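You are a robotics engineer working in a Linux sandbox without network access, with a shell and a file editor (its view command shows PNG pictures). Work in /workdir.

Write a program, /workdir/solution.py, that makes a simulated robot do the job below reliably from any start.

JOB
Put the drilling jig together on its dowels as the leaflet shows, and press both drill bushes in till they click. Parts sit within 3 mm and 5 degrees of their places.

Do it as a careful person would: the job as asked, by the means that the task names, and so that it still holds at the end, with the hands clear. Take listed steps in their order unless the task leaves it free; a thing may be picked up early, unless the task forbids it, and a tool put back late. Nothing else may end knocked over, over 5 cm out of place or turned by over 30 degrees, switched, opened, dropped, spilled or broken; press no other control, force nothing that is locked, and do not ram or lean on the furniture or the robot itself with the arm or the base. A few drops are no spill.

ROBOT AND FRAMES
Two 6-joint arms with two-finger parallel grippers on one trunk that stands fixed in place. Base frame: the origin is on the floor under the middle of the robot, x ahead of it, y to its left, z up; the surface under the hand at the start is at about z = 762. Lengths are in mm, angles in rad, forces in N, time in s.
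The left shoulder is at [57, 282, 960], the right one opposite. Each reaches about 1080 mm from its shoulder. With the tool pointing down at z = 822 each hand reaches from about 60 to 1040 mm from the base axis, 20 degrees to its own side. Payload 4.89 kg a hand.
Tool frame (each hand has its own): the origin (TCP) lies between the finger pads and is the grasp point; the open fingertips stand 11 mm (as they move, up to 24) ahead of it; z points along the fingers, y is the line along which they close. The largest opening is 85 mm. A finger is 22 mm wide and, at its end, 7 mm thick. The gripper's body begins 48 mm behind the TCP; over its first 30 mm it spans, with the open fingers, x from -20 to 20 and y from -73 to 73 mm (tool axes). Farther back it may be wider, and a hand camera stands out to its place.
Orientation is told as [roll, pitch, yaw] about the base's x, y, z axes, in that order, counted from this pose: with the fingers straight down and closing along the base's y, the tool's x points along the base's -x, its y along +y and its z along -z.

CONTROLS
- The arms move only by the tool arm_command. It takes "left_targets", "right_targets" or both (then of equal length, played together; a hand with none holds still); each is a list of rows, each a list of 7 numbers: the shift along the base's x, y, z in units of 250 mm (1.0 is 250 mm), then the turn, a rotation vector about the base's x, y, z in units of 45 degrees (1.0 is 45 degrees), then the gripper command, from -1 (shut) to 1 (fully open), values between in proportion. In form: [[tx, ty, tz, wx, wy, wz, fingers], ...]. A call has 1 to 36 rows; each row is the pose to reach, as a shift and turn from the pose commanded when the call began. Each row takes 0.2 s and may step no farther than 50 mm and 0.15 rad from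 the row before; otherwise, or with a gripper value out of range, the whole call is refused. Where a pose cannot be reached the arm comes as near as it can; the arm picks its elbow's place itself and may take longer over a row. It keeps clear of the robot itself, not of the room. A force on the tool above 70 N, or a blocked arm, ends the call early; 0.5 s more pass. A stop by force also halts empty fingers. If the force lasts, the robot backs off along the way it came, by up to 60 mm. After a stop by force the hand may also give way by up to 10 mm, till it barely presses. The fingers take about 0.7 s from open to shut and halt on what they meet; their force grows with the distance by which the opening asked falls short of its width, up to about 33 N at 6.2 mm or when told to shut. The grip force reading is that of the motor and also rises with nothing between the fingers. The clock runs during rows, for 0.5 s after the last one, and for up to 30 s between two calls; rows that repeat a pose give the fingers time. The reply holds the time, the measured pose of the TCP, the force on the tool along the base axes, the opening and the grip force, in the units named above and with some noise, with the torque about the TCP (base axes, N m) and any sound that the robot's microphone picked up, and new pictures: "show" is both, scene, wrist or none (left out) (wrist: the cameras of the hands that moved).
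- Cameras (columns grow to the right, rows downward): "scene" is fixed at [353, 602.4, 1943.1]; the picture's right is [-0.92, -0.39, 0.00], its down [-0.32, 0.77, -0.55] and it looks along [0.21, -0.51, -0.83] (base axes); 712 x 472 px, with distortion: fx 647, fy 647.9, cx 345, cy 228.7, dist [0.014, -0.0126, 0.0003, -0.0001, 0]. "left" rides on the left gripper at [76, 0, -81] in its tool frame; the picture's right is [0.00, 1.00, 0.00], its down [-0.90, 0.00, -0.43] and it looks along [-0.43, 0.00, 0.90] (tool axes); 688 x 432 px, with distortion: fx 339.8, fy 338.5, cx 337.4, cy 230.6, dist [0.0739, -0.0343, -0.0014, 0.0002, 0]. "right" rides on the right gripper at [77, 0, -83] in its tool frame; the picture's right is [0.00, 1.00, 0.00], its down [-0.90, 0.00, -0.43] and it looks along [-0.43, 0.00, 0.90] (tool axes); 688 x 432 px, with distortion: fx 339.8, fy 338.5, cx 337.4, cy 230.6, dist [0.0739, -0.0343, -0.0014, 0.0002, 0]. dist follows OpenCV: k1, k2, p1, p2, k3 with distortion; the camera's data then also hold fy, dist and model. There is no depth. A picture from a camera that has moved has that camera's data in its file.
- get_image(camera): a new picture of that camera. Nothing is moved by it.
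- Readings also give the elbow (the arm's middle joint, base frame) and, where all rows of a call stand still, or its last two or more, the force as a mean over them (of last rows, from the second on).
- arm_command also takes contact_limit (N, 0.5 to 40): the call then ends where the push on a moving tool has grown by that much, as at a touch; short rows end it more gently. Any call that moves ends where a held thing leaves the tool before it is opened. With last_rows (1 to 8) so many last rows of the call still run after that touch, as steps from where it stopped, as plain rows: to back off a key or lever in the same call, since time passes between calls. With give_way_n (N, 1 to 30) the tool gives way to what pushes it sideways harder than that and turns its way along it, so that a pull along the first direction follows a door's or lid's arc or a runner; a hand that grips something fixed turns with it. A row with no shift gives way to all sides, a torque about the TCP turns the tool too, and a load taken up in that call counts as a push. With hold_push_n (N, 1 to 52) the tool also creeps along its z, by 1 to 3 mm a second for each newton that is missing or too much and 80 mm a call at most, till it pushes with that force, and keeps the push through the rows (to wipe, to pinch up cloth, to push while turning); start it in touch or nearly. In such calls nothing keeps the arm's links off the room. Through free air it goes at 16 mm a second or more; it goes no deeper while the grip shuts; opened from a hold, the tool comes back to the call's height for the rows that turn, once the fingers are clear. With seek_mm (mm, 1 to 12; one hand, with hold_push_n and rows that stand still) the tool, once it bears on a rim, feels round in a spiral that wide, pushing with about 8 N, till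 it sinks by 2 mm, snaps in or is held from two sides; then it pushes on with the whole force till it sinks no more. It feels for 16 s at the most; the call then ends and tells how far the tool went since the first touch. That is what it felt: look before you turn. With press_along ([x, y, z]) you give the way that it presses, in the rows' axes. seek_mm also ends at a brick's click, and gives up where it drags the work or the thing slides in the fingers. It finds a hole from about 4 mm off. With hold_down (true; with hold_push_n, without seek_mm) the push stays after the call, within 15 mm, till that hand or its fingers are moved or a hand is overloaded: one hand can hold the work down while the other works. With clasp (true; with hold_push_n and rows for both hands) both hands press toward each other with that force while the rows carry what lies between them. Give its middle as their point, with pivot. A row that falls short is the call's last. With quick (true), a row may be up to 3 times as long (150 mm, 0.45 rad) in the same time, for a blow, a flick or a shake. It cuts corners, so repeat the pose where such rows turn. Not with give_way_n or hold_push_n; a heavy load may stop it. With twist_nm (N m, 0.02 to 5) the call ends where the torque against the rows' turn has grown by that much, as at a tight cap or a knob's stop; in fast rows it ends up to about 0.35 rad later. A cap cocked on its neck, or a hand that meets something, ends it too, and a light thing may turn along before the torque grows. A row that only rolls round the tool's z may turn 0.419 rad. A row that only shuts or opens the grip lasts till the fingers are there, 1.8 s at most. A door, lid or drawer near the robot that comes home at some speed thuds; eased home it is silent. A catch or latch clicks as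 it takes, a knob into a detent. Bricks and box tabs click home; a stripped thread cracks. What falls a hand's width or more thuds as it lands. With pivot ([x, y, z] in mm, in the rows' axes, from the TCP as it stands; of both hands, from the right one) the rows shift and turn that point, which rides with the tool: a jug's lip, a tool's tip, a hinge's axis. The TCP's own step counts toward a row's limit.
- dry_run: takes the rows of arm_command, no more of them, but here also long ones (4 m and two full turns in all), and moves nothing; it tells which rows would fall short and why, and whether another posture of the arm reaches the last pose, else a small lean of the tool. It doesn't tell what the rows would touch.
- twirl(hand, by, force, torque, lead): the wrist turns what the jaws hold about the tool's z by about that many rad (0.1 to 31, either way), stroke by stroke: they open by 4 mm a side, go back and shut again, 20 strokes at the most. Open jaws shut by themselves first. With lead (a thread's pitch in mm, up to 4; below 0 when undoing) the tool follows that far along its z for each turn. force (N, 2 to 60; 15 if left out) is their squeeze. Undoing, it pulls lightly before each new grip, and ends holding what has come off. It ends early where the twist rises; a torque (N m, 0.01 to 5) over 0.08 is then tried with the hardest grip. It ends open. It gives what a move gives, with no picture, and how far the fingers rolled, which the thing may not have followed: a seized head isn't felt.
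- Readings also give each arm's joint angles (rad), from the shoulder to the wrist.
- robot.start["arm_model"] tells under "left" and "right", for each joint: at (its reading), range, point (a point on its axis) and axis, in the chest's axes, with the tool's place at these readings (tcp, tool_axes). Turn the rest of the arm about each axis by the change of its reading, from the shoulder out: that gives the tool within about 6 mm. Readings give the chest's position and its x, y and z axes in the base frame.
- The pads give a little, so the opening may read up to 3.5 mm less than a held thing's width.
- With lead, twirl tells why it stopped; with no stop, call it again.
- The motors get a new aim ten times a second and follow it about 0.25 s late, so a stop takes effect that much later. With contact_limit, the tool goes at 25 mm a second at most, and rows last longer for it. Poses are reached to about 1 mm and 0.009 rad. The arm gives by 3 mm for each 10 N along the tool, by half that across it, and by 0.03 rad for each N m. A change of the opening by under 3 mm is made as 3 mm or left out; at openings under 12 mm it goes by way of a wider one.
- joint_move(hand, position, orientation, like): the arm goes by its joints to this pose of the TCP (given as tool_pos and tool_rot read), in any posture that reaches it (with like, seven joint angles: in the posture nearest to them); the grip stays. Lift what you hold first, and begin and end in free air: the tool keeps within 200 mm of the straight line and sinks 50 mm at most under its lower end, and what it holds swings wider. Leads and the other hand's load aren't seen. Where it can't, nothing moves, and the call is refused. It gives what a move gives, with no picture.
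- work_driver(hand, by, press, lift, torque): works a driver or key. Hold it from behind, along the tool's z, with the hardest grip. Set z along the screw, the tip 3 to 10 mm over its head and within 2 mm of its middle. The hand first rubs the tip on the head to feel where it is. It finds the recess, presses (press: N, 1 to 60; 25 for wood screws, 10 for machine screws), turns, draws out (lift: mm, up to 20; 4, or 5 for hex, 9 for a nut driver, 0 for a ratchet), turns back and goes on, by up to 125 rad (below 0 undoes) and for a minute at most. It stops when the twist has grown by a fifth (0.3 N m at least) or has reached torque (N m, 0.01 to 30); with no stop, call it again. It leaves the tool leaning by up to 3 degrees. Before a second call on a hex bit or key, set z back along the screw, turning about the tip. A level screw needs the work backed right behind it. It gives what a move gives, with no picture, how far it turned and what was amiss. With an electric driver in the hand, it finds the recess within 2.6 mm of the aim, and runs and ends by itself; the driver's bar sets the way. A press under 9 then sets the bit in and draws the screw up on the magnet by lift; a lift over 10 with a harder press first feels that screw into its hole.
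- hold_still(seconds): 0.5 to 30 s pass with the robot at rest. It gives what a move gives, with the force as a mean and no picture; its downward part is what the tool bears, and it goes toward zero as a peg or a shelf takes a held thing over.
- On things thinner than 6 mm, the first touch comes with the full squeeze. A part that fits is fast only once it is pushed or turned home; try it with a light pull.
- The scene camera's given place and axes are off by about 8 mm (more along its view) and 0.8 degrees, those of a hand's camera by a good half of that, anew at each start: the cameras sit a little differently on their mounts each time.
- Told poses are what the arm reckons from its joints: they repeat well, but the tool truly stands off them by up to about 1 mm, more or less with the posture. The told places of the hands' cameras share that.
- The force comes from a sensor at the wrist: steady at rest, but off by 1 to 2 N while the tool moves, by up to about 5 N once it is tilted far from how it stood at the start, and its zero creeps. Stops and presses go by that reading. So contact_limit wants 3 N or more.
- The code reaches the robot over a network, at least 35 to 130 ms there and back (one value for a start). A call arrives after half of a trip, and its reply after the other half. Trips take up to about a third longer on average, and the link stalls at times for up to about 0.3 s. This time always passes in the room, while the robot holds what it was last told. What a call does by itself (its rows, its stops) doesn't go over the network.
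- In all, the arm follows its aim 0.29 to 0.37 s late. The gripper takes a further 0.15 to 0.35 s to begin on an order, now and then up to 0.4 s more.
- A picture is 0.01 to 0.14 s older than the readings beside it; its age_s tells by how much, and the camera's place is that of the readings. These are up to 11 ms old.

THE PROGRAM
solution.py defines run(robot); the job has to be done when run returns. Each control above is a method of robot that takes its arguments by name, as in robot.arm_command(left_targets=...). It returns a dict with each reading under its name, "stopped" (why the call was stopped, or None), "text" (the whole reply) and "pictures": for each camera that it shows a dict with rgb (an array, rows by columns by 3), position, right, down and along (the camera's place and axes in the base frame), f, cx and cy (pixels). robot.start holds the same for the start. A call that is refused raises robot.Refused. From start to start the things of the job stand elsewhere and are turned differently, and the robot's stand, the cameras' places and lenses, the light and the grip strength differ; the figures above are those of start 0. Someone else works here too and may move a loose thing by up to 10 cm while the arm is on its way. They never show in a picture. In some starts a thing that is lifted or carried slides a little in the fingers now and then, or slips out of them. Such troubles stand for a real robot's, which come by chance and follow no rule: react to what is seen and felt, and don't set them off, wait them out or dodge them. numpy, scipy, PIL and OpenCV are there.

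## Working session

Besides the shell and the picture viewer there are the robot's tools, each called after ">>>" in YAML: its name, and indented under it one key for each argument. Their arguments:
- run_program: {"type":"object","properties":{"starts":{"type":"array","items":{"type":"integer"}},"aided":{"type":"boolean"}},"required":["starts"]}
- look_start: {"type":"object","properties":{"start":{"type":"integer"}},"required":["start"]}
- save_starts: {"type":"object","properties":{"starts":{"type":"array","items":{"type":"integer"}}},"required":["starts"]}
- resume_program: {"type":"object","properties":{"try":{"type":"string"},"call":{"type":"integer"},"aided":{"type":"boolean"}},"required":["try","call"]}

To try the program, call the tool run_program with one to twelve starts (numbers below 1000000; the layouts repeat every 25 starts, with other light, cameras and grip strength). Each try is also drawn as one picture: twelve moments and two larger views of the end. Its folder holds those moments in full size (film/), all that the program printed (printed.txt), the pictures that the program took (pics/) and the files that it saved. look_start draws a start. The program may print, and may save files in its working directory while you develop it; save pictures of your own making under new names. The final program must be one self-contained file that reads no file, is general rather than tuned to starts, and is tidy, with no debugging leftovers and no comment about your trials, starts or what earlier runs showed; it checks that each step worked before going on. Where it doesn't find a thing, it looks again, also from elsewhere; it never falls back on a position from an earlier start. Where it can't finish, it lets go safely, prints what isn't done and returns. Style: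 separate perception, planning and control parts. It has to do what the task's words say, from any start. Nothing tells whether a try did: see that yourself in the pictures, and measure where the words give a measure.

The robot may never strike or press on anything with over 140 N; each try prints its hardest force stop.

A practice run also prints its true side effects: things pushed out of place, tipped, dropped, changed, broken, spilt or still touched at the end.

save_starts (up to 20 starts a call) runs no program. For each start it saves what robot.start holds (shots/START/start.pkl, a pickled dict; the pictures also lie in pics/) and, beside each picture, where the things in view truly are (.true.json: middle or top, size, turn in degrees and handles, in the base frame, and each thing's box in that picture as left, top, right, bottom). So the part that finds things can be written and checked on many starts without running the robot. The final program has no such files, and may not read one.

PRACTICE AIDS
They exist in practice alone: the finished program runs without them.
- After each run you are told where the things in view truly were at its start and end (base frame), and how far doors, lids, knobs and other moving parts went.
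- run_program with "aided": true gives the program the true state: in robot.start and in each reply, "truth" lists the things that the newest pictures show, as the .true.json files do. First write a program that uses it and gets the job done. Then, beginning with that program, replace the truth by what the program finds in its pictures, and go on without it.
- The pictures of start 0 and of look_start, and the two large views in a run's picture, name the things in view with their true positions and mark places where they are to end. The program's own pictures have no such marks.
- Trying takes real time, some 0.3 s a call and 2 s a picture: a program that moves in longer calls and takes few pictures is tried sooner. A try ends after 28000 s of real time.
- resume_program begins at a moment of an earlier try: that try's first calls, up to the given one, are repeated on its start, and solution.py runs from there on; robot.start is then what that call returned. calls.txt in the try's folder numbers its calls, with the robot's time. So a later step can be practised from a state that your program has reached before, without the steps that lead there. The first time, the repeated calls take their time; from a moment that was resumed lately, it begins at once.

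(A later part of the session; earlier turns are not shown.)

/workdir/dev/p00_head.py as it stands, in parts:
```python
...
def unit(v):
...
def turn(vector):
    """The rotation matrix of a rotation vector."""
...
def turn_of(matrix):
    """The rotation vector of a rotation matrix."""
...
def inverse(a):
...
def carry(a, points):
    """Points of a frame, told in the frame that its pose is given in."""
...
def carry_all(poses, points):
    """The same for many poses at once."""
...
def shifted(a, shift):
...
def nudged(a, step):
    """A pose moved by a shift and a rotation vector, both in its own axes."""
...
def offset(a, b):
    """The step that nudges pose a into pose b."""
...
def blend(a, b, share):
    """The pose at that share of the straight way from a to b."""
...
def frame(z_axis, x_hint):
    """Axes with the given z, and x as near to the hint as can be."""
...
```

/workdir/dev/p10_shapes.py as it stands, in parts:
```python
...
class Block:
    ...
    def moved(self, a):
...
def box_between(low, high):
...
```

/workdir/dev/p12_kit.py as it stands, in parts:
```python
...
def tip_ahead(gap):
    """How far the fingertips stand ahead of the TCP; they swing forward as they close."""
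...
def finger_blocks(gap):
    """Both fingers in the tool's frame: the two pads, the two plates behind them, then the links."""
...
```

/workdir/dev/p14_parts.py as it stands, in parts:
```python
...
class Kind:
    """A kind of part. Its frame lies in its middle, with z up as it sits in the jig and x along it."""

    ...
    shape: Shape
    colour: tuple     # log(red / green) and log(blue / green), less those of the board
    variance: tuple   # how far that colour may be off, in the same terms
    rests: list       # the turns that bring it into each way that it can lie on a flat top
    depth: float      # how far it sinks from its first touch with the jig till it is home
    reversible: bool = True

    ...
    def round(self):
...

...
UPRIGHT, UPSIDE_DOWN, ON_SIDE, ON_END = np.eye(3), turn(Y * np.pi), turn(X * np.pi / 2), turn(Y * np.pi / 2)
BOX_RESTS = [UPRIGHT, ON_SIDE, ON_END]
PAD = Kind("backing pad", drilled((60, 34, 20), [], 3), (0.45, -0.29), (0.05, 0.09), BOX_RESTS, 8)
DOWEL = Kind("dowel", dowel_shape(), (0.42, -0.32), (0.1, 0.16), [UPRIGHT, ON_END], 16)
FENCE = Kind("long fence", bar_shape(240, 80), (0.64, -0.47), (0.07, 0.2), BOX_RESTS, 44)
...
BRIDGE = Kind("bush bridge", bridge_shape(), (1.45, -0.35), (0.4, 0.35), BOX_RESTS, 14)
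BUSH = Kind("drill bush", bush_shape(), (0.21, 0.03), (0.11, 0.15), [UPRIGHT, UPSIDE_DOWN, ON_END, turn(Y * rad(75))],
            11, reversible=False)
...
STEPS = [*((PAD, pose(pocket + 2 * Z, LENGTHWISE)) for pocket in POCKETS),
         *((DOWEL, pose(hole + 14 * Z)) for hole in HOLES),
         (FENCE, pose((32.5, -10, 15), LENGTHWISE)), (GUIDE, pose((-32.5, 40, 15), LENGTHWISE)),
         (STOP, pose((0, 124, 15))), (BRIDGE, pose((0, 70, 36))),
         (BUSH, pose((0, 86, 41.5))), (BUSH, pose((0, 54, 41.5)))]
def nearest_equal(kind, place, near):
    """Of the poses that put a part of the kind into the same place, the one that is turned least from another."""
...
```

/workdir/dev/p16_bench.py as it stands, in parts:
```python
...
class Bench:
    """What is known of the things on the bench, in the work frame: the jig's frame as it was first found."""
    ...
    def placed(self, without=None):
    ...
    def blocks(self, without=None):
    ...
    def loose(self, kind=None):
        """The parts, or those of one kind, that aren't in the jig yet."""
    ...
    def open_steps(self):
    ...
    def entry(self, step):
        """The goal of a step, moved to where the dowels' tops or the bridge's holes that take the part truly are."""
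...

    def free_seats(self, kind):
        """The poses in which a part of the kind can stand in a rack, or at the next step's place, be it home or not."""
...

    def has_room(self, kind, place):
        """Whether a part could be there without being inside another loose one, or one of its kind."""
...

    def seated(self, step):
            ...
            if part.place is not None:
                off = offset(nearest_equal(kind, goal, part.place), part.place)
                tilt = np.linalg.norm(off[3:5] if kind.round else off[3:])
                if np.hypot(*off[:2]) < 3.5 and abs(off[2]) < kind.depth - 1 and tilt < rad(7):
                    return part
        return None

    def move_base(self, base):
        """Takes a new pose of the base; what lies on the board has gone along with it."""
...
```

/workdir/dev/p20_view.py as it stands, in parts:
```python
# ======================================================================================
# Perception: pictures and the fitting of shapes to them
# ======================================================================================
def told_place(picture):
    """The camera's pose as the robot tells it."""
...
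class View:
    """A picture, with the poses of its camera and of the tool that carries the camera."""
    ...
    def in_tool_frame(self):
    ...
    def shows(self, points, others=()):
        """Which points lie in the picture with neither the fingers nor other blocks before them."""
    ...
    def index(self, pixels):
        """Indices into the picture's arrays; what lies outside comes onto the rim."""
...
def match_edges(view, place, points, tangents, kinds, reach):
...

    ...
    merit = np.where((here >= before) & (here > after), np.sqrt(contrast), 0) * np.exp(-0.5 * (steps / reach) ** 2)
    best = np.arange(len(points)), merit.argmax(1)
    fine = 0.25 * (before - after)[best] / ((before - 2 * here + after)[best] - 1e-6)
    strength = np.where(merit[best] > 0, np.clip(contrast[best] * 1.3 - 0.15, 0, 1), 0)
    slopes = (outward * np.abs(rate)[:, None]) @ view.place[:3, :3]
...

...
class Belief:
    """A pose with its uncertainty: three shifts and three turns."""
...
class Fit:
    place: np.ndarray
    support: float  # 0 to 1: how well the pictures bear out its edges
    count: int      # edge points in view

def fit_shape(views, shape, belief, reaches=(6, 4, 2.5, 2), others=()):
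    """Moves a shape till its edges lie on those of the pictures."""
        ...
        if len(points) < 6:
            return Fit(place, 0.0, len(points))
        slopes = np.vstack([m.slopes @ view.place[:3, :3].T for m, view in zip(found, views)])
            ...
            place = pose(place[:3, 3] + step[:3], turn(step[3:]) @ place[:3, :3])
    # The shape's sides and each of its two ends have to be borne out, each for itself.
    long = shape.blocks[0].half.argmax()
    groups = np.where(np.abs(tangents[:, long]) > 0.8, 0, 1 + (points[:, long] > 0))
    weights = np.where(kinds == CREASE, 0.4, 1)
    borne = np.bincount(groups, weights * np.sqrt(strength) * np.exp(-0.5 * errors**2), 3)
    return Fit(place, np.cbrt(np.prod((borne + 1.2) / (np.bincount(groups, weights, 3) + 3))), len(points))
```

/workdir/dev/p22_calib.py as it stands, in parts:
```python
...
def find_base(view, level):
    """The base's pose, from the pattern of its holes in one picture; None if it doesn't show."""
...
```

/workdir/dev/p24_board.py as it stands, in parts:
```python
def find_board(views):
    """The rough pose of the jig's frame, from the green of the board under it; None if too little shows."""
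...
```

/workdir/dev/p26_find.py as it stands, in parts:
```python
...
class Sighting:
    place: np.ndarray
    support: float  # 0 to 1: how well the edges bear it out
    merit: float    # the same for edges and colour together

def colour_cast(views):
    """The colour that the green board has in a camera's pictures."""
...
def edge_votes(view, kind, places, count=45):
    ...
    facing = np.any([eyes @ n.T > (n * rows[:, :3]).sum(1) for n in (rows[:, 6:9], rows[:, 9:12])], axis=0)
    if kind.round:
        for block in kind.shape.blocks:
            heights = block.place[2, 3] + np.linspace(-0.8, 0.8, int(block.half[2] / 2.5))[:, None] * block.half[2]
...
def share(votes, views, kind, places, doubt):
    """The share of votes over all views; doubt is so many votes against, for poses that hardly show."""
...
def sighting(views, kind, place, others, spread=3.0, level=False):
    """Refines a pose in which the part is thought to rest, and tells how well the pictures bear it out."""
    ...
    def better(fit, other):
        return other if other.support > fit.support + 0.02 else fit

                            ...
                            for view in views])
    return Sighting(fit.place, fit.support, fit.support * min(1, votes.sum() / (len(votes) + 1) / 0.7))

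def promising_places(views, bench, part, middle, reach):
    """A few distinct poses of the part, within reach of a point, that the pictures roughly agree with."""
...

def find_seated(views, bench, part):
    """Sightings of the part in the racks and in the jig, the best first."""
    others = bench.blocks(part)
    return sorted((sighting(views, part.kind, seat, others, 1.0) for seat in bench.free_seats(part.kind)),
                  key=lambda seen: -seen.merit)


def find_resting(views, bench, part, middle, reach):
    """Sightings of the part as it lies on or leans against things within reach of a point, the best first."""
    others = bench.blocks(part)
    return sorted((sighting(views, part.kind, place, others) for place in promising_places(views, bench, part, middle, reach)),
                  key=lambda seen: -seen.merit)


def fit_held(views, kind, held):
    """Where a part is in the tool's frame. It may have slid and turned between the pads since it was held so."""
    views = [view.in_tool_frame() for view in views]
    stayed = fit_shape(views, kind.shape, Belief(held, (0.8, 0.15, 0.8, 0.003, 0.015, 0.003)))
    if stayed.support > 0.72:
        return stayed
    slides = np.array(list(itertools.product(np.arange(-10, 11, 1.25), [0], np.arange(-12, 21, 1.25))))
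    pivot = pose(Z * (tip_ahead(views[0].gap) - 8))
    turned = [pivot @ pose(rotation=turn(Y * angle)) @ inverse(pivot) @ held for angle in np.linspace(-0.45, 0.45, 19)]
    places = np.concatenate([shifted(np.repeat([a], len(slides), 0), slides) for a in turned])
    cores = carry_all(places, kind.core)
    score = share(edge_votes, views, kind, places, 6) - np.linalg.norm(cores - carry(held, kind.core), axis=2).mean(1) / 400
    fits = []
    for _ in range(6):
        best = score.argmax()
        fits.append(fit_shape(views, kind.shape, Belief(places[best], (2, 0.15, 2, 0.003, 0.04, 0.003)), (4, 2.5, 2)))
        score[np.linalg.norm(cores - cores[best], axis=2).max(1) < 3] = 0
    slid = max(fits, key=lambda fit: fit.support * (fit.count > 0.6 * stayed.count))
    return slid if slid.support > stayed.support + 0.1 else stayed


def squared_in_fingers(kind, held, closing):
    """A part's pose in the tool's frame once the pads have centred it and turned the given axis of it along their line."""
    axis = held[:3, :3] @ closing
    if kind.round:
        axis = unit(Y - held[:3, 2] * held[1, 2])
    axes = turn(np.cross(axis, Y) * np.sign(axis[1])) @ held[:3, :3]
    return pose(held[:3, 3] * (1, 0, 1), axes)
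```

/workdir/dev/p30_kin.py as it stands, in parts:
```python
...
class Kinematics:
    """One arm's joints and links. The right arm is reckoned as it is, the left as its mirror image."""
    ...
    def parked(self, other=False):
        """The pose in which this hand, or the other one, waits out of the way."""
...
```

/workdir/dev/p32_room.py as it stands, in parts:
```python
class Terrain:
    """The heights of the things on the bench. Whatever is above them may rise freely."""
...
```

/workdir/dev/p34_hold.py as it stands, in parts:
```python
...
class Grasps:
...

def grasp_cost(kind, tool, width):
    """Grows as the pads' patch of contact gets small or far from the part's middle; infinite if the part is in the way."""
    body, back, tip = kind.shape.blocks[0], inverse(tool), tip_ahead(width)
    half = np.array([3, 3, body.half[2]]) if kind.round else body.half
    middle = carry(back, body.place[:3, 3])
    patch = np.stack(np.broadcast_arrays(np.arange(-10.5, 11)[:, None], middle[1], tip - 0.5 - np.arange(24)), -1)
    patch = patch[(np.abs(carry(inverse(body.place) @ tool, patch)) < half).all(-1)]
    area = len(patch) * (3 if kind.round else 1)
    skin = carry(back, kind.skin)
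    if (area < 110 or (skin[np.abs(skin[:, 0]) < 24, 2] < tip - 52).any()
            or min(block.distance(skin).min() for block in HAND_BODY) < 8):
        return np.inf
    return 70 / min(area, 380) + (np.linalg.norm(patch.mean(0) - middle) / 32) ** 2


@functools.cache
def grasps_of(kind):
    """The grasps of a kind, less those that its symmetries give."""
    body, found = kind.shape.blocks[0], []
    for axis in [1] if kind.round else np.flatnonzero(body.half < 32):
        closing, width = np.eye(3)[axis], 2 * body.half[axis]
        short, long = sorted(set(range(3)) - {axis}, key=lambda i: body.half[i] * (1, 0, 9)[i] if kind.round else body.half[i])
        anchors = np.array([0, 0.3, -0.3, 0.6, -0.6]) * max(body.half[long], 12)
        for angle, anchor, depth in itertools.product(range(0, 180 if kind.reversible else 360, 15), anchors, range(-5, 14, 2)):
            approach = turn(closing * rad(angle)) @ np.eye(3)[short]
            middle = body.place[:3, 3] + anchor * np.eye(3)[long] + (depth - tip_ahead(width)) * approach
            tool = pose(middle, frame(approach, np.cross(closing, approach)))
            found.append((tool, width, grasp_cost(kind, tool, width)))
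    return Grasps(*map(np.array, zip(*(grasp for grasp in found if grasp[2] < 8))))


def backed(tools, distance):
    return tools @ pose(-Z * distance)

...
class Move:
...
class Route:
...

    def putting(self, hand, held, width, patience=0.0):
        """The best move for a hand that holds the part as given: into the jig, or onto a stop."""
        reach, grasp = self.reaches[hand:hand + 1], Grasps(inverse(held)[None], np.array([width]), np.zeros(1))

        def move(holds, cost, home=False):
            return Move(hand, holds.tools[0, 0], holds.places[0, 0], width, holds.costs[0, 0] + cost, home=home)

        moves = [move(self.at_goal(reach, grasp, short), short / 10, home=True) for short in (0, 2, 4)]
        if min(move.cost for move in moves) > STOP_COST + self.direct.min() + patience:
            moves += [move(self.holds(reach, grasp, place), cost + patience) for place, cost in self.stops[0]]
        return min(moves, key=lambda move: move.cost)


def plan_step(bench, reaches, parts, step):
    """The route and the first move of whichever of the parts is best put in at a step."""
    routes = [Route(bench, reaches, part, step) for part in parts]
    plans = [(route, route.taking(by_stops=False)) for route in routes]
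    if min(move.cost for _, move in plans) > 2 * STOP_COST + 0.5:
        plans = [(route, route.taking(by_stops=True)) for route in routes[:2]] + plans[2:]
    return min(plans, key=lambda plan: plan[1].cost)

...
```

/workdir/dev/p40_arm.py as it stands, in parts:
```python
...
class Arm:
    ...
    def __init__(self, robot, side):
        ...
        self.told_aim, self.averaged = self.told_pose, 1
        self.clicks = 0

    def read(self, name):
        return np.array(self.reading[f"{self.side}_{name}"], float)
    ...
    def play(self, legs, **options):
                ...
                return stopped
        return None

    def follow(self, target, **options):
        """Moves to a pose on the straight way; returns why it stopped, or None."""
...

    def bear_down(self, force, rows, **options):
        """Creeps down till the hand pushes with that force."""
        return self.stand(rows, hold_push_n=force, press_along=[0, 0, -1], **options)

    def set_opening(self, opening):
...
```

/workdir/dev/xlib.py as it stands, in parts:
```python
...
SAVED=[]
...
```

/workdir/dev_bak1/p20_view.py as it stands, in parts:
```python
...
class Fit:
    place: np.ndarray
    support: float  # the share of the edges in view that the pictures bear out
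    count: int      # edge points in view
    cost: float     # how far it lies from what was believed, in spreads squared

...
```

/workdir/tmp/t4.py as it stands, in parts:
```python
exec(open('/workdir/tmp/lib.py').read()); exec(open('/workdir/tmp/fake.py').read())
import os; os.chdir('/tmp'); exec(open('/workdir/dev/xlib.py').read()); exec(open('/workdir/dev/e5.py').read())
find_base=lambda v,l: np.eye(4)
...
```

```bash
cd /workdir && python - <<'EOF'
exec(open('/workdir/tmp/ed.py').read())
cut('p20_view.py','    # The shape\'s sides and each','len(points))\n\n@@' if 0 else '    return Fit(place, np.cbrt','''    long = shape.blocks[0].half.argmax()
    groups = np.where(np.abs(tangents[:, long]) > 0.8, 0, 1 + (points[:, long] > 0))
    weights = np.where(kinds == CREASE, 0.4, 1)
    borne, shown = (np.bincount(groups, w, 3) for w in (weights * np.sqrt(strength) * np.exp(-0.5 * errors**2), weights))
''')
sub('p20_view.py','return Fit(place, np.cbrt(np.prod((borne + 1.2) / (np.bincount(groups, weights, 3) + 3))), len(points))','return Fit(place, borne.sum() / shown.sum(), np.cbrt(np.prod((borne + 1.2) / (shown + 3))), len(points))')
sub('p20_view.py','return Fit(place, 0.0, len(points))','return Fit(place, 0.0, 0.0, len(points))')
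sub('p20_view.py','''    support: float  # 0 to 1: how well the pictures bear out its edges
''','''    support: float  # the share of the edges in view that the pictures bear out
    whole: float    # the same, but low unless the sides and each of the two ends are borne out
''')
sub('p26_find.py','other if other.support > fit.support + 0.02 else fit','other if other.whole > fit.whole + 0.02 else fit')
sub('p26_find.py','Sighting(fit.place, fit.support, fit.support * min','Sighting(fit.place, fit.support * fit.count / (fit.count + 10), fit.whole * min')
sub('p26_find.py','''    support: float  # 0 to 1: how well the edges bear it out
    merit: float    # the same for edges and colour together''','''    support: float  # 0 to 1: how well the edges in view bear it out; enough for a part that is known to be there
    merit: float    # 0 to 1: how well its whole outline and its colour do''')
cut('p26_find.py','def find_seated','def find_resting','''def find_seated(views, bench, part):
    """Sightings of the part in the racks and in the jig."""
    others = bench.blocks(part)
    return ([sighting(views, part.kind, slot, others, 1.0, level=True) for slot in bench.free_slots(part.kind)]
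            + [sighting(views, part.kind, seat, others, 1.5) for seat in bench.next_seats(part.kind)])


''')
cut('p26_find.py','def find_resting','def squared_in_fingers','''def find_resting(views, bench, part, middle, reach):
    """Sightings of the part as it lies on or leans against things within reach of a point."""
    others = bench.blocks(part)
    return [sighting(views, part.kind, place, others) for place in promising_places(views, bench, part, middle, reach)]


def fit_jig(views, bench, others):
    """The jig's fit, near to where it was or else wherever it has been moved."""
    jig = Kind("jig", bench.jig())
    fit = fit_shape(views, jig.shape, Belief(bench.base, (0.6, 0.6, 0.2, 0.0005, 0.0005, 0.003)), (6, 3, 2), others)
    if fit.support > 0.55 or fit.count < 100:
        return fit
    shifts = np.array(list(itertools.product(np.arange(-110, 111, 4), np.arange(-110, 111, 4), [0])))
    places = np.concatenate([shifted(np.repeat([nudged(bench.base, np.r_[0, 0, 0, Z * rad(yaw)])], len(shifts), 0), shifts)
                             for yaw in range(-20, 21, 2)])
    best = np.argsort(-share(edge_votes, views, jig, places, 25))[:2000]
    best = best[np.argsort(-share(functools.partial(edge_votes, count=400), views, jig, places[best], 100))[:8]]
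    fits = [fit_shape(views, jig.shape, Belief(place, (4, 4, 0.2, 0.0005, 0.0005, 0.03)), others=others) for place in places[best]]
    return max([fit] + [other for other in fits if other.support > fit.support + 0.15], key=lambda fit: fit.support)


def fit_held(views, kind, held, sinking):
    """Where a part is in the tool's frame. It may have turned between the pads since it was held so, and slid down.

    sinking is the way down, in the tool's frame, as the part was taken up.
    """
    ways = unit(np.array([sinking, -views[0].tool[2, :3]]) * (1, 0, 1))
    views = [view.in_tool_frame() for view in views]
    stayed = fit_shape(views, kind.shape, Belief(held, (0.5, 0.15, 0.8, 0.003, 0.015, 0.003)))
    if stayed.support > 0.8:
        return stayed
    slides = np.array([way * length + np.cross(way, Y) * aside for way in ways
                       for length in np.arange(0, 21, 1.25) for aside in (-1.5, 0, 1.5)])
    pivot = pose(Z * (tip_ahead(views[0].gap) - 8))
    turned = [pivot @ pose(rotation=turn(Y * angle)) @ inverse(pivot) @ held for angle in np.linspace(-0.5, 0.5, 29)]
    places = np.concatenate([shifted(np.repeat([a], len(slides), 0), slides) for a in turned])
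    cores = carry_all(places, kind.core)
    score = share(edge_votes, views, kind, places, 12) - np.linalg.norm(cores - carry(held, kind.core), axis=2).mean(1) / 400
    fits = []
    for _ in range(6):
        best = score.argmax()
        fits.append(fit_shape(views, kind.shape, Belief(places[best], (1, 0.15, 1.2, 0.003, 0.025, 0.003)), (4, 2.5, 2)))
        score[np.linalg.norm(cores - cores[best], axis=2).max(1) < 3] = 0

    def weight(fit):
        return fit.support * min(1, fit.count / (0.9 * stayed.count + 1))

    slid = max(fits, key=weight)
    return slid if weight(slid) > stayed.support + 0.1 else stayed


''')
sub('p26_find.py','''    if kind.round:
        axis = unit(Y - held''','''    if kind.round and not closing[2]:
        axis = unit(Y - held''')
sub('p14_parts.py','''    colour: tuple     # log(red / green) and log(blue / green), less those of the board
    variance: tuple   # how far that colour may be off, in the same terms
    rests: list       # the turns that bring it into each way that it can lie on a flat top
    depth: float      # how far it sinks from its first touch with the jig till it is home
''','''    colour: tuple = ()    # log(red / green) and log(blue / green), less those of the board
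    variance: tuple = ()  # how far that colour may be off, in the same terms
    rests: tuple = ()     # the turns that bring it into each way that it can lie on a flat top
    depth: float = 0.0    # how far it sinks from its first touch with the jig till it is home
''')
sub('p14_parts.py','[UPRIGHT, ON_SIDE, ON_END]','(UPRIGHT, ON_SIDE, ON_END)')
sub('p14_parts.py','[UPRIGHT, ON_END]','(UPRIGHT, ON_END)')
sub('p14_parts.py','[UPRIGHT, UPSIDE_DOWN, ON_END, turn(Y * rad(75))]','(UPRIGHT, UPSIDE_DOWN, ON_END, turn(Y * rad(75)))')
cut('p16_bench.py','    def free_seats','    def has_room','''    def free_slots(self, kind):
        """The poses in which a part of the kind can stand in a rack."""
        slots = [self.base @ pose(slot) for slot in {DOWEL: DOWEL_SLOTS, BUSH: BUSH_SLOTS}.get(kind, [])]
        return [slot for slot in slots if self.has_room(kind, slot)]

    def next_seats(self, kind):
        """The poses in which a part of the kind can stand at the next step's place, be it home or not."""
        return [shifted(self.goal(step), Z * rise) for step in self.open_steps()[:1] if STEPS[step][0] is kind
                for rise in np.arange(0, kind.depth, 3)]

''')
cut('p16_bench.py','                off = offset(nearest_equal','        return None\n\n    def move_base','''                off = offset(nearest_equal(kind, goal, part.place), part.place)
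                if kind is DOWEL:  # it may lean in its hole
                    off[:2] -= np.cross(off[3:], Z)[:2] * (off[2] + 14)
                if np.hypot(*off[:2]) < 3.5 and abs(off[2]) < kind.depth - 1 and np.linalg.norm(off[3:]) < rad(16):
                    return part
''')
cut('p34_hold.py','def grasp_cost','def backed','''def grasp_cost(kind, tool, width):
    """Grows as the pads' patch of contact gets small or far from the part's middle; infinite if the part is in the way."""
    body, back, tip = kind.shape.blocks[0], inverse(tool), tip_ahead(width)
    half = np.array([3.2, 3.2, body.half[2]]) if kind.round else body.half
    middle = carry(back, body.place[:3, 3])
    patch = np.stack(np.broadcast_arrays(np.arange(-10.5, 11)[:, None], middle[1], tip - 0.5 - np.arange(24)), -1)
    patch = patch[(np.abs(carry(inverse(body.place) @ tool, patch)) < half).all(-1)]
    area = len(patch) * (3 if kind.round else 1)
    skin = carry(back, kind.skin)
    if (area < 100 or (skin[np.abs(skin[:, 0]) < 24, 2] < tip - 52).any()
            or min(block.distance(skin).min() for block in HAND_BODY) < 8):
        return np.inf
    return 70 / min(area, 380) + (np.linalg.norm(patch.mean(0) - middle) / 32) ** 2


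@functools.cache
def grasps_of(kind):
    """The grasps of a kind, less those that its symmetries give."""
    body, found = kind.shape.blocks[0], []
    for axis in (1, 2) if kind.round else np.flatnonzero(body.half < 32):
        closing, width = np.eye(3)[axis], np.ptp(kind.skin[:, axis]).round()
        short, long = sorted({0, 1, 2} - {axis}, key=lambda i: i if kind.round else body.half[i])
        anchors = np.array([0, 0.3, -0.3, 0.6, -0.6]) * max(body.half[long], 12)
        angles = [0] if kind.round and axis == 2 else range(0, 180 if kind.reversible else 360, 15)
        for angle, anchor, depth in itertools.product(angles, anchors, range(-5, 14, 2)):
            approach = turn(closing * rad(angle)) @ np.eye(3)[short]
            middle = body.place[:3, 3] * (1 - closing) + anchor * np.eye(3)[long] + (depth - tip_ahead(width)) * approach
            tool = pose(middle, frame(approach, np.cross(closing, approach)))
            found.append((tool, width, grasp_cost(kind, tool, width)))
    return Grasps(*map(np.array, zip(*(grasp for grasp in found if grasp[2] < 8))))


''')
cut('p34_hold.py','    def putting','def plan_step','''    def putting(self, hand, held, width, patience=0.0):
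        """The moves by which a hand that holds the part as given can put it down, the best first.

        With patience, the jig is preferred to a stop by that much.
        """
        reach, grasp = self.reaches[hand:hand + 1], Grasps(inverse(held)[None], np.array([width]), np.zeros(1))

        def move(holds, cost, home=False):
            return Move(hand, holds.tools[0, 0], holds.places[0, 0], width, holds.costs[0, 0] + cost, home=home)

        home = min((move(self.at_goal(reach, grasp, short), short / 10 - patience, home=True) for short in (0, 2, 4)),
                   key=lambda move: move.cost)
        first = home.cost < STOP_COST + self.direct.min()
        if first:
            yield home
        others = [move(self.holds(reach, grasp, place), cost) for place, cost in self.stops[0]] + [home] * (not first)
        yield from sorted((move for move in others if move.cost < np.inf), key=lambda move: move.cost)


''')
sub('p40_arm.py','''        self.clicks = 0
''','''        self.clicks = 0
        self.zero = np.zeros(3)  # what the force reads with nothing touched
''')
sub('p40_arm.py','''    def bear_down(self, force, rows, **options):
        """Creeps down till the hand pushes with that force."""
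        return self.stand(rows, hold_push_n=force, press_along=[0, 0, -1], **options)
''','''    def seek(self, force, width):
        """Feels round for the hole that a part stands on the rim of, and pushes it in."""
        self.stand(5, hold_push_n=force, press_along=[0, 0, -1], seek_mm=width)

    def push(self, target, force):
        """Pushes down toward a pose till the tool is there, bears that force or a click is heard; then eases off.

        Under load the arm yields sideways too, which would cock the part; each step makes up for that.
        """
        clicks = self.clicks
        for _ in range(30):
            apart, felt = (target - self.pose)[:3, 3], self.force - self.zero
            log('      push',apart,felt)  #D
            if apart[2] > 0 or felt[2] > force or self.clicks > clicks:
                break
            aside = (np.clip(0.9 * apart, -0.8, 0.8) + felt / 7) * (1, 1, 0)
            if self.command([shifted(self.aim, aside - Z * np.clip((force + 2 - felt[2]) / 1.8, 1, 3))] * 2):
                break
        self.ease()

    def ease(self):
        """Takes the load off the tool without moving it."""
        if np.linalg.norm(self.force - self.zero) > 3:
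            self.command([blend(self.aim, pose(self.pose[:3, 3], self.aim[:3, :3]), share) for share in (0.4, 0.7, 1)])
''')
EOF
cat > dev/p50_skills.py <<'EOF'


# ======================================================================================
# Control: looking, taking, inserting and pressing
# ======================================================================================

STILL_THERE = 0.33  # the support from which on a known part is believed to lie where it was
GRIP_PUSH, TIP_PUSH = 20.0, 55.0  # the hardest push on a part that is held, and with the shut fingertips


class Trouble(Exception):
    """Something didn't go as planned; the text tells what."""


@dataclass
class Load:
    """The part in a hand."""

    arm: Arm
    route: Route
    held: np.ndarray     # its pose in the tool's frame
    width: float
    sinking: np.ndarray  # the way down in the tool's frame, as it was taken up

    @property
    def part(self):
        return self.route.part

    @property
    def place(self):
        return self.arm.pose @ self.held


class Hands:
    """Works with one arm at a time, while the other waits out of the way."""

    def __init__(self, robot):
        self.arms = [Arm(robot, side) for side in ("left", "right")]
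        self.reaches = [arm.kinematics for arm in self.arms]
        self.bench = Bench()
        self.unseen = [box_between((-250, -420, BENCH_LEVEL), (200, 400, 40))]  # where anything may lie
        self.busy = list(self.arms)
        self.load = None
        self.focus = np.zeros(3)  # where the work is going on

    def terrain(self):
        return Terrain(self.bench.blocks() + self.unseen)

    # ---- moving about

    def park(self, arm):
        if arm in self.busy:
            self.swing(arm, arm.kinematics.parked())
            self.busy.remove(arm)

    def travel(self, arm, target):
        for other in self.arms:
            if other is not arm:
                self.park(other)
        self.busy = [arm]
        self.swing(arm, target)

    def way_to(self, arm, target):
        load = self.load and carry(self.load.held, self.load.part.kind.skin)
        return plan_way(self.terrain(), arm.kinematics, arm.aim, target, self.load.width if self.load else arm.opening, load)

    def swing(self, arm, target):
        """Moves through free air. A hand that is hemmed in feels its way up first."""
        for _ in range(3):
            if legs := self.way_to(arm, target):
                return self.check(arm.play(legs))
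            log('   HEMMED',arm.aim[:3,3],target[:3,3])  #D
            if self.way_to(arm, arm.kinematics.parked()):
                break
            arm.shift(unit(Z - arm.aim[:3, 2]) * 30, contact_limit=8)
        raise Trouble(f"there is no free way for the {arm.side} hand")

    def check(self, stopped=None):
        """Raises Trouble if the part has left the fingers, or a move through free air was stopped."""
        if self.load and self.load.arm.gap < self.load.width - 5:
            load, self.load = self.load, None
            self.focus = load.place[:3, 3]
            raise Trouble(f"the {load.part.kind.name} slipped out of the fingers")
        if stopped:
            raise Trouble(f"a move was stopped ({stopped})")

    def picture_of(self, arm, target, distance, yaw=0.0, lean=0.0):
        """Takes a picture of a point with a hand's camera; None if the hand can't get there."""
        tool = plan_view(self.terrain(), arm.kinematics, arm.mount, np.array(target, float), distance, rad(yaw), rad(lean))
        if tool is None:
            return None
        self.travel(arm, tool)
        return arm.picture()

    def find_jig(self, views):
        """Corrects the jig's pose; tells how far it has moved."""
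        others = [block for part in self.bench.loose() if part.place is not None for block in part.kind.shape.at(part.place)]
        others += self.load.part.kind.shape.at(self.load.place) if self.load else []
        fit, before = fit_jig(views, self.bench, others), self.bench.base
        log(f'   jig sup {fit.support:.2f} n {fit.count}',offset(self.bench.base,fit.place)*DEG); keep('jig',views[-1],items=[(self.bench.jig(),fit.place)])  #D
        if fit.support > 0.4:
            self.bench.move_base(pose(fit.place[:3, 3], turn(Z * turn_of(fit.place[:3, :3])[2])))
        return np.abs(carry(self.bench.base, HOLES) - carry(before, HOLES)).max()

    def fit_in_jig(self, views, part, near):
        """The fit of a part that is thought to sit at a pose in the jig."""
        sway = 1.0 / part.kind.radius
        belief = Belief(near, (0.8, 0.8, 0.3, sway, sway, sway))
        return fit_shape(views, part.kind.shape, belief, (5, 3, 2), self.bench.blocks(part))

    # ---- taking a part

    def take(self, route, move):
        arm, part, kind = self.arms[move.hand], route.part, route.part.kind
        self.focus = part.place[:3, 3]
        arm.opening = opening_for(move.width, move.skew)
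        self.travel(arm, backed(move.tool, STAND_OFF))
        view = arm.look()
        seen = sighting([view], kind, move.place, self.bench.blocks(part), 1.5)
        log(f'  take {kind.name} {arm.side} lean {np.degrees(np.arccos(min(1,-move.tool[2,2]))):.0f} skew {move.skew} w {move.width:.0f} cost {move.cost:.1f} sup {seen.support:.2f} merit {seen.merit:.2f}',offset(move.place,seen.place)*DEG,'at',move.place[:3,3].round(),truth_error(arm,kind,seen.place)); keep('take',view,items=[(kind.name,seen.place)])  #D
        if seen.support < STILL_THERE or np.linalg.norm((seen.place - move.place)[:3, 3]) > 6:
            part.place = None
            raise Trouble(f"the {kind.name} isn't where it was")
        part.place, tool = seen.place, seen.place @ inverse(move.place) @ move.tool
        self.check(arm.follow(backed(tool, 36)))
        if arm.follow(tool, contact_limit=8) and np.linalg.norm(offset(arm.pose, tool)[:3]) > 2.5:
            log('   met',offset(tool,arm.pose)*DEG,arm.force)  #D
            arm.follow(backed(tool, STAND_OFF))
            raise Trouble(f"the fingers met something on their way to the {kind.name}")
        arm.set_opening(SHUT)
        log('   gap',arm.gap,'F',arm.force,'off',offset(tool,arm.pose)*DEG)  #D
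        if not -4 < arm.gap - move.width < 2.5 + 20 * abs(move.skew):
            self.let_go(arm, max(arm.gap, move.width))
            raise Trouble(f"the fingers didn't close on the {kind.name} as they should")
        closing = np.eye(3)[np.abs((inverse(move.place) @ move.tool)[:3, 1]).argmax()]
        held = squared_in_fingers(kind, inverse(arm.pose) @ part.place, closing)
        self.load, part.place = Load(arm, route, held, move.width, -arm.pose[2, :3]), None
        self.check(arm.shift(Z * 36, pace=8))

    def let_go(self, arm, width):
        if self.load:
            self.load.part.place, self.load = self.load.place, None
        arm.set_opening(opening_for(width))
        arm.follow(backed(arm.aim, STAND_OFF))

    # ---- putting it down

    def hover(self, patience):
        """Carries the part to just above where it is best put down; returns that move and views from there."""
        load, arm, kind = self.load, self.load.arm, self.load.part.kind
        for _ in range(4):
            for move in itertools.islice(load.route.putting(self.arms.index(arm), load.held, load.width, patience), 6):
                above = shifted(move.tool, Z * (kind.depth * move.home + 7))
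                if self.way_to(arm, shifted(above, Z * 20)):
                    break
            else:
                raise Trouble(f"the {kind.name} can't be put anywhere as it is held")
            self.travel(arm, shifted(above, Z * 20))
            self.focus, views = move.place[:3, 3], [arm.look()]
            touched = arm.follow(above, contact_limit=6)
            self.check()
            views.append(arm.look())
            fit = fit_held(views, kind, load.held, load.sinking)
            log(f'   held sup {fit.support:.2f} n {fit.count}',np.r_[fit.place[:3,3]-load.held[:3,3],turn_of(fit.place[:3,:3]@load.held[:3,:3].T)[1]*57.3],truth_error(arm,kind,views[-1].tool@fit.place),'TOUCHED' if touched else '',f'home {move.home} lean {np.degrees(np.arccos(min(1,-move.tool[2,2]))):.0f}'); [keep('held',v,items=[(kind.name,v.tool@fit.place)],before=load.held,sinking=load.sinking) for v in views]  #D
            slid = np.abs(carry(fit.place, kind.core) - carry(load.held, kind.core)).max()
            load.held = fit.place
            if slid < 2.5 and not (touched and move.home):
                return move, views
            self.check(arm.shift(Z * 20))
        raise Trouble(f"the {kind.name} can't be brought to its place")

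    def set_down(self):
        """Lowers the part till it stands on something, and lets go."""
        load, arm = self.load, self.load.arm
        arm.zero = arm.force
        for _ in range(6):
            if arm.shift(-Z * 50, pace=2, contact_limit=4):
                break
        arm.ease()
        log('   set at',load.place[:3,3],load.place[:3,2],arm.force,truth_error(arm,load.part.kind,load.place))  #D
        self.focus = load.place[:3, 3]
        self.let_go(arm, load.width)
        place = load.part.place
        sunk = -self.bench.terrain(load.part).room(place[None], load.part.kind.skin, 0)[0]
        load.part.place = shifted(place, Z * sunk) if abs(sunk) < 3 else None

    def insert(self, step, move, views, tries):
        """Brings the part into its seat, as far as it goes while the fingers hold it; False if it doesn't enter."""
        load, arm, kind = self.load, self.load.arm, self.load.part.kind
        if self.find_jig(views) > 5:
            return False
        if kind is BUSH:
            bridge = next(part for part in self.bench.parts if part.kind is BRIDGE)
            bridge.place = self.fit_in_jig(views, bridge, bridge.place).place
        goal = nearest_equal(kind, self.bench.entry(step), move.place)
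        tool = goal @ inverse(load.held)

        def height():
            return load.place[2, 3] - goal[2, 3]

        def entered():
            return height() < kind.depth - (2 if kind.round else 2.5)

        for force in (12, 18):
            arm.follow(shifted(tool, Z * (kind.depth + 5)))
            arm.follow(shifted(tool, Z * (kind.depth + 2.5)))
            arm.zero = arm.force
            log('   aligned',np.r_[load.place[:3,3]-goal[:3,3],turn_of(load.place[:3,:3]@goal[:3,:3].T)]*DEG,'entry',(goal-self.bench.goal(step))[:2,3])  #D
            arm.shift(-Z * (height() + 3), pace=2, contact_limit=force - 3)
            log(f'   down h {height():.1f}',load.place[:2,3]-goal[:2,3],'F',arm.force,said(arm),truth_error(arm,kind,goal))  #D
            if not entered():
                arm.seek(force, 2 + tries)
                log(f'   SEEK h {height():.1f}',load.place[:2,3]-goal[:2,3],'F',arm.force,said(arm),truth_error(arm,kind,goal))  #D
            self.check()
            if entered():
                break
            arm.shift(Z * 7)
        else:
            return False
        if height() > 1.2:
            arm.push(tool if kind is DOWEL else shifted(arm.pose, -Z * height()), GRIP_PUSH)
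            log(f'   more h {height():.1f}',load.place[:2,3]-goal[:2,3],'F',arm.force,said(arm),truth_error(arm,kind,goal))  #D
        arm.ease()
        place = shifted(self.bench.goal(step), Z * max(height(), 0))
        self.let_go(arm, load.width)
        load.part.place = place
        return True

    def press(self, arm, part, step, clicked):
        """Feels with the shut fingertips how high a part stands in its seat, and presses it home; False if it stays up."""
        kind, goal = part.kind, self.bench.goal(step)
        self.focus = goal[:3, 3]
        top = Z * kind.skin[:, 2].max()
        home = plan_press(self.bench.terrain(part), arm.kinematics, carry(goal, top), arm.pose)
        if home is None:
            raise Trouble(f"the {kind.name} can't be reached to press it")
        touch = shifted(home, carry(nearest_equal(kind, part.place, goal), top) - carry(goal, top))
        arm.opening, clicks = SHUT, arm.clicks
        self.travel(arm, shifted(touch, Z * 24))
        arm.zero = arm.force

        def height():
            return (arm.pose - home)[2, 3]

        if not arm.follow(shifted(touch, Z * 3), contact_limit=6):
            arm.shift(-Z * (height() + 6), pace=2, contact_limit=6)
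        log(f'   press 8 h {height():.1f}',(arm.pose-home)[:2,3],'F',arm.force,said(arm),truth_error(arm,kind,goal))  #D
        if kind is BUSH and not clicked and height() > -3:
            arm.push(shifted(home, -Z * 3), TIP_PUSH)
            log(f'   press 55 h {height():.1f}',(arm.pose-home)[:2,3],'clicks',arm.clicks-clicks,truth_error(arm,kind,goal))  #D
        elif height() > 1.2:
            arm.push(shifted(home, Z * 0.3), TIP_PUSH)
            log(f'   press 55 h {height():.1f}',(arm.pose-home)[:2,3],truth_error(arm,kind,goal))  #D
        left = height()
        part.place = shifted(goal, Z * max(left, 0))
        arm.shift(Z * 14, pace=10)
        arm.opening = 50
        arm.shift(Z * 35)
        return abs(left) < 1.5
EOF
cat > dev/p60_job.py <<'EOF'


# ======================================================================================
# The job
# ======================================================================================

SURE, LIKELY = 0.56, 0.34  # the merits from which on a sighting is believed: at once, and when nothing better shows
# Where the left hand's camera looks (x, y, yaw) to survey its half of the bench; the right one mirrors it.
NEAR_TARGETS = [(100, 60, 0), (95, 260, -15), (-90, 260, 15), (-110, 60, 0)]
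FAR_TARGETS = [(-260, 100, 0), (-250, 360, 15), (-40, 430, 0), (190, 370, -30)]


class Job(Hands):
    def __init__(self, robot):
        super().__init__(robot)
        self.robot = robot
        self.first_views, self.first_bench = [], Bench()  # the bench as it was before the work began

    def begin(self):
        """Finds the jig, how the cameras sit on the hands, and the parts."""
        rough = find_board([View(picture, told_place(picture)) for picture in self.robot.start["pictures"].values()])
        views = []
        for arm in self.arms:
            arm.kinematics.origin = rough
        for arm in self.arms:
            self.calibrate(arm)
            views += self.survey(arm, NEAR_TARGETS)
        self.take_stock(views, SURE)
        self.search_widely(views, 0, (FAR_TARGETS,))
        self.first_views, self.unseen = views, []
        self.first_bench.parts = [copy.copy(part) for part in self.bench.parts]

    def calibrate(self, arm):
        side, pictures = (1 if arm.side == "left" else -1), []
        for y, distance, yaw, lean, opening in ((20, 215, 0, 0, OPEN), (50, 185, 0, 0, 42), (40, 220, 80, 0, OPEN), (30, 210, -60, -20, 60)):
            arm.opening = opening
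            pictures.append(self.picture_of(arm, (0, y, 0), distance, side * yaw, lean))
        views = [arm.view_of(*picture) for picture in pictures]
        views, bases = zip(*((view, base) for view in views if (base := find_base(view, 0)) is not None))
        arm.set_calibration(*calibrate(views, bases, arm.mount))
        arm.cast = colour_cast([arm.view_of(*picture) for picture in pictures])

    # ---- finding the parts

    def views_of(self, arm, targets, distance):
        """Views of the targets (x, y, yaw) that the hand can get to."""
        arm.opening = OPEN
        pictures = [self.picture_of(arm, (x, y, -20), distance, yaw) for x, y, yaw in targets]
        views = [arm.view_of(*picture) for picture in pictures if picture]
        [keep('survey',v,items=[]) for v in views]  #D
        return views

    def survey(self, arm, targets):
        side = 1 if arm.side == "left" else -1
        return self.views_of(arm, [(x, side * y, side * yaw) for x, y, yaw in targets], 300)

    def nearest_arm(self, point):
        """The hand that is out, unless the point is well on the other's side."""
        return min(self.arms, key=lambda arm: np.linalg.norm((arm.kinematics.shoulder - point)[:2]) - 120 * (arm in self.busy))

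    def look_round(self, point, turned=0):
        return self.views_of(self.nearest_arm(point), [(*point[:2], yaw + turned) for yaw in (-60, 0, 60)], 230)

    def missing(self):
        return [part for part in self.bench.parts if part.place is None]

    def check_stock(self, views):
        """Forgets where a loose part was if the views show its place without it."""
        for part in self.bench.loose():
            others = self.bench.blocks(part)
            if part.place is not None and sum(view.shows(carry(part.place, part.kind.core), others).mean() > 0.7 for view in views) > 1:
                seen = sighting(views, part.kind, part.place, others, 1.5, level=True)
                part.place = seen.place if seen.merit > LIKELY and seen.support > 0.45 else None
                log('  stock',part.kind.name,round(seen.support,2),round(seen.merit,2),seen.place[:3,3].round())  #D

    def is_clutter(self, kind, seen):
        """Whether the first views show the same as a sighting, though no such part lay there."""
        return (all(np.linalg.norm((part.place - seen.place)[:3, 3]) > kind.radius
                    for part in self.first_bench.placed() if part.kind is kind)
                and sighting(self.first_views, kind, seen.place, self.first_bench.blocks(), 1.5).merit > 0.75 * seen.merit)

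    def take_stock(self, views, least, middle=np.zeros(3), reach=1000.0):
        """Looks in the views for the parts that aren't known, and believes sightings from a least merit on."""
        for kind, parts in itertools.groupby(self.missing(), lambda part: part.kind):
            parts = list(parts)
            seated = [seen for seen in find_seated(views, self.bench, parts[0]) if seen.merit > LIKELY + 0.04]
            resting = find_resting(views, self.bench, parts[0], middle, reach) if kind is not DOWEL or len(seated) < len(parts) or len(parts) < 6 else []
            resting = [seen for seen in resting if seen.merit > least and not self.is_clutter(kind, seen)]
            for seen in sorted(seated + resting, key=lambda seen: -seen.merit):
                if parts and self.bench.has_room(kind, seen.place):
                    parts.pop(0).place = seen.place
                    log('  spot',kind.name,round(seen.merit,2),seen.place[:3,3].round(),seen.place[:3,2].round(1))  #D

    def search_widely(self, views, turned, areas):
        """Adds views of more and more of the bench till all parts are known."""
        for targets in areas:
            if self.missing():
                for arm in sorted(self.arms, key=lambda arm: arm not in self.busy):
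                    views += self.survey(arm, [(x, y, yaw + turned) for x, y, yaw in targets])
                self.take_stock(views, SURE)
        self.take_stock(views, LIKELY)

    def search(self, effort):
        """Finds out how things stand: round where the work went on, and then farther off if a part is missing."""
        turned = 25 * ((effort + 1) % 3 - 1)
        views = self.look_round(self.focus, turned)
        self.find_jig(views)
        self.check_stock(views)
        self.take_stock(views, SURE, self.focus, 190)
        self.search_widely(views, turned, (NEAR_TARGETS, FAR_TARGETS))

    # ---- the steps

    def choose(self, step):
        """The route and first move for a step. A part that has fallen onto the jig is taken first."""
        kind, base = STEPS[step][0], BASE.at(self.bench.base)[0]
        parts = [part for part in self.bench.loose(kind) if part.place is not None]
        if not parts:
            raise Trouble(f"no {kind.name} is to be seen")
        for some in ([part for part in parts if base.distance(part.place[:3, 3] * (1, 1, 0)) < 5], parts):
            if some and (plan := plan_step(self.bench, self.reaches, some, step))[1].cost < np.inf:
                return plan
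        self.focus = parts[0].place[:3, 3]
        raise Trouble(f"the {kind.name} can't be grasped where it lies")

    def bring(self, step, tries):
        """Takes a part for the step, and puts it into its seat or onto a stop on its way there."""
        self.take(*self.choose(step))
        for attempt in range(2):
            move, views = self.hover(tries / 2)
            if not move.home:
                return self.set_down()
            if self.insert(step, move, views, 2 * attempt):
                return None
        raise Trouble(f"the {STEPS[step][0].name} doesn't go in")

    def finish(self, part, step, clicked):
        """Presses a seated part home and checks by a picture that it is in its place."""
        arm = self.nearest_arm(part.place[:3, 3])
        if self.press(arm, part, step, clicked):
            views = [arm.look()]
            self.find_jig(views)
            goal = self.bench.goal(step)
            fit = self.fit_in_jig(views, part, goal)
            log(f'   check {fit.support:.2f} n {fit.count}',offset(goal,fit.place)*DEG,truth_error(arm,part.kind,goal)); keep('check',views[0],items=[(part.kind.name,fit.place)])  #D
            if fit.support > 0.55 and np.linalg.norm(offset(goal, fit.place)[:3]) < 2.8:
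                part.place, part.step = fit.place, step
                return
        part.place = None
        raise Trouble(f"the {part.kind.name} isn't home")

    def put_away(self):
        """Sets down what the hand holds, on a free spot if it can get to one, and else where it is."""
        try:
            if self.load:
                self.hover(-np.inf)
        except Trouble as trouble:
            print(f"While putting a part away, {trouble}.")
        if self.load:
            self.set_down()

    def do_step(self, step, first=0, troubled=False):
        """Works at a step till it is done; False if it can't be done."""
        for tries in range(first, 10):
            log(f'STEP {step} try {tries} t {self.robot.now:.0f} call {self.robot.calls}'); snapshot(self,step,tries,troubled)  #D
            try:
                if troubled:
                    self.put_away()
                    self.search(tries)
                troubled, clicks = False, sum(arm.clicks for arm in self.arms)
                if self.bench.seated(step) is None:
                    self.bring(step, tries)
                if part := self.bench.seated(step):
                    self.finish(part, step, sum(arm.clicks for arm in self.arms) > clicks)
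                    return True
            except Trouble as trouble:
                print(f"Step {step + 1}: {trouble}.")
                log('TROUBLE',trouble)  #D
                troubled = True
        return False

    def work(self):
        for step in self.bench.open_steps():
            if not self.do_step(step):
                log('GAVE UP')  #D
                break
        self.put_away()
        for arm in self.arms:
            self.park(arm)


def run(robot):
    job = Job(robot)
    job.begin()
    job.work()
EOF
python - <<'EOF'
s=open('/workdir/dev/xlib.py').read()
s=s[:s.index('JOB=[]')]+'''JOB=[]; SNAPS={}; RESUME=None
def snapshot(job,step,tries,troubled):
    P=job.bench.parts; L=job.load
    SNAPS[step,tries]=pickle.dumps(dict(call=job.robot.calls,step=step,tries=tries,troubled=troubled,base=job.bench.base,focus=job.focus,busy=[job.arms.index(a) for a in job.busy],
        parts=[(p.place,p.step) for p in P],first=[p.place for p in job.first_bench.parts],tbase=job.robot.base,
        load=L and (job.arms.index(L.arm),P.index(L.part),L.held,L.width,L.sinking),
        arms=[({k:v for k,v in a.__dict__.items() if k not in('robot','kinematics','reading')},a.kinematics.__dict__) for a in job.arms]))
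def thaw(d):
    v=View.__new__(View); v.__dict__.update(d); v.rgb=np.float32(cv2.imdecode(d['rgb'],1) if d['rgb'].ndim<3 else d['rgb']); v.size=np.array(v.rgb.shape[1::-1]); v.eye=v.place[:3,3]
    v.fingers=[b.moved(v.tool) for b in finger_blocks(v.gap)]; return v
def restore(robot,S):
    job=Job.__new__(Job); JOB.append(job); job.robot=robot; job.arms=[]; robot.calls=S['call']; robot.base=robot.base or S['tbase']
    for a,k in S['arms']:
        arm=Arm.__new__(Arm); arm.__dict__.update(a); arm.robot=robot; arm.reading=robot.start; arm.kinematics=Kinematics.__new__(Kinematics); arm.kinematics.__dict__.update(k); job.arms.append(arm)
    job.reaches=[a.kinematics for a in job.arms]; job.bench=Bench(); job.bench.base=S['base']; job.first_bench=Bench(); job.unseen=[]; job.focus=S['focus']; job.busy=[job.arms[i] for i in S['busy']]
    for p,q,(pl,st),f in zip(job.bench.parts,job.first_bench.parts,S['parts'],S['first']): p.place,p.step,q.place=pl,st,f
    job.first_views=[thaw(d) for d in S.get('views',[])]; L=S['load']
    job.load=L and Load(job.arms[L[0]],Route(job.bench,job.reaches,job.bench.parts[L[1]],S['step']),*L[2:])
    return job
class Spy:
    def __init__(s,r): s.r=r; s.start=r.start; s.Refused=r.Refused; s.now=0; s.truth=None; s.base=None; s.calls=-1; s.note(r.start)
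    def note(s,x):
        s.now=x.get('time_s',s.now); s.calls+=1
        if x.get('truth'):
            s.truth=x['truth']
            for t in s.truth:
                if t['name']=='jig base': s.base=(np.array(t['centre'])+(0,0,12),t['yaw'])
        return x
    def __getattr__(s,k): return lambda **kw: s.note(getattr(s.r,k)(**kw))
_run,_init=run,Job.__init__
def _init2(self,robot): JOB.append(self); _init(self,robot)
Job.__init__=_init2
def run(robot):
    robot=Spy(robot)
    try:
        if RESUME:
            import base64
            S=pickle.loads(base64.b64decode(RESUME)); job=restore(robot,S)
            if job.do_step(S['step'],S['tries'],S['troubled']) and S['more']: job.work()
        else: _run(robot)
        log('END',robot.now)
    except Exception: log(traceback.format_exc())
    finally: pickle.dump(SAVED,open('views.pkl','wb')); pickle.dump(SNAPS,open('snaps.pkl','wb'))
'''
open('/workdir/dev/xlib.py','w').write(s)
EOF
cat > tmp/resume.py <<'EOF'
# resume.py RUN STEP TRY [more] : builds solution.py that goes on from that snapshot
import sys,pickle,base64,os,cv2
run,step,tries=sys.argv[1],int(sys.argv[2]),int(sys.argv[3])
S=pickle.loads(pickle.load(open(f'/workdir/runs/{run}/snaps.pkl','rb'))[step,tries]); S['more']=len(sys.argv)>4
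V=pickle.load(open(f'/workdir/runs/{run}/views.pkl','rb'))[:8]
S['views']=[dict(v,rgb=cv2.imencode('.jpg',v['rgb'],[1,90])[1].ravel()) for v in V] if all(v['tag']=='survey' for v in V) else []
open('/workdir/tmp/res.py','w').write(f"RESUME='{base64.b64encode(pickle.dumps(S)).decode()}'\n")
os.system('/workdir/build.sh dev /workdir/tmp/res.py'); print('call',S['call'])
EOF
./build.sh dev
```

```text
2174 solution.py
```

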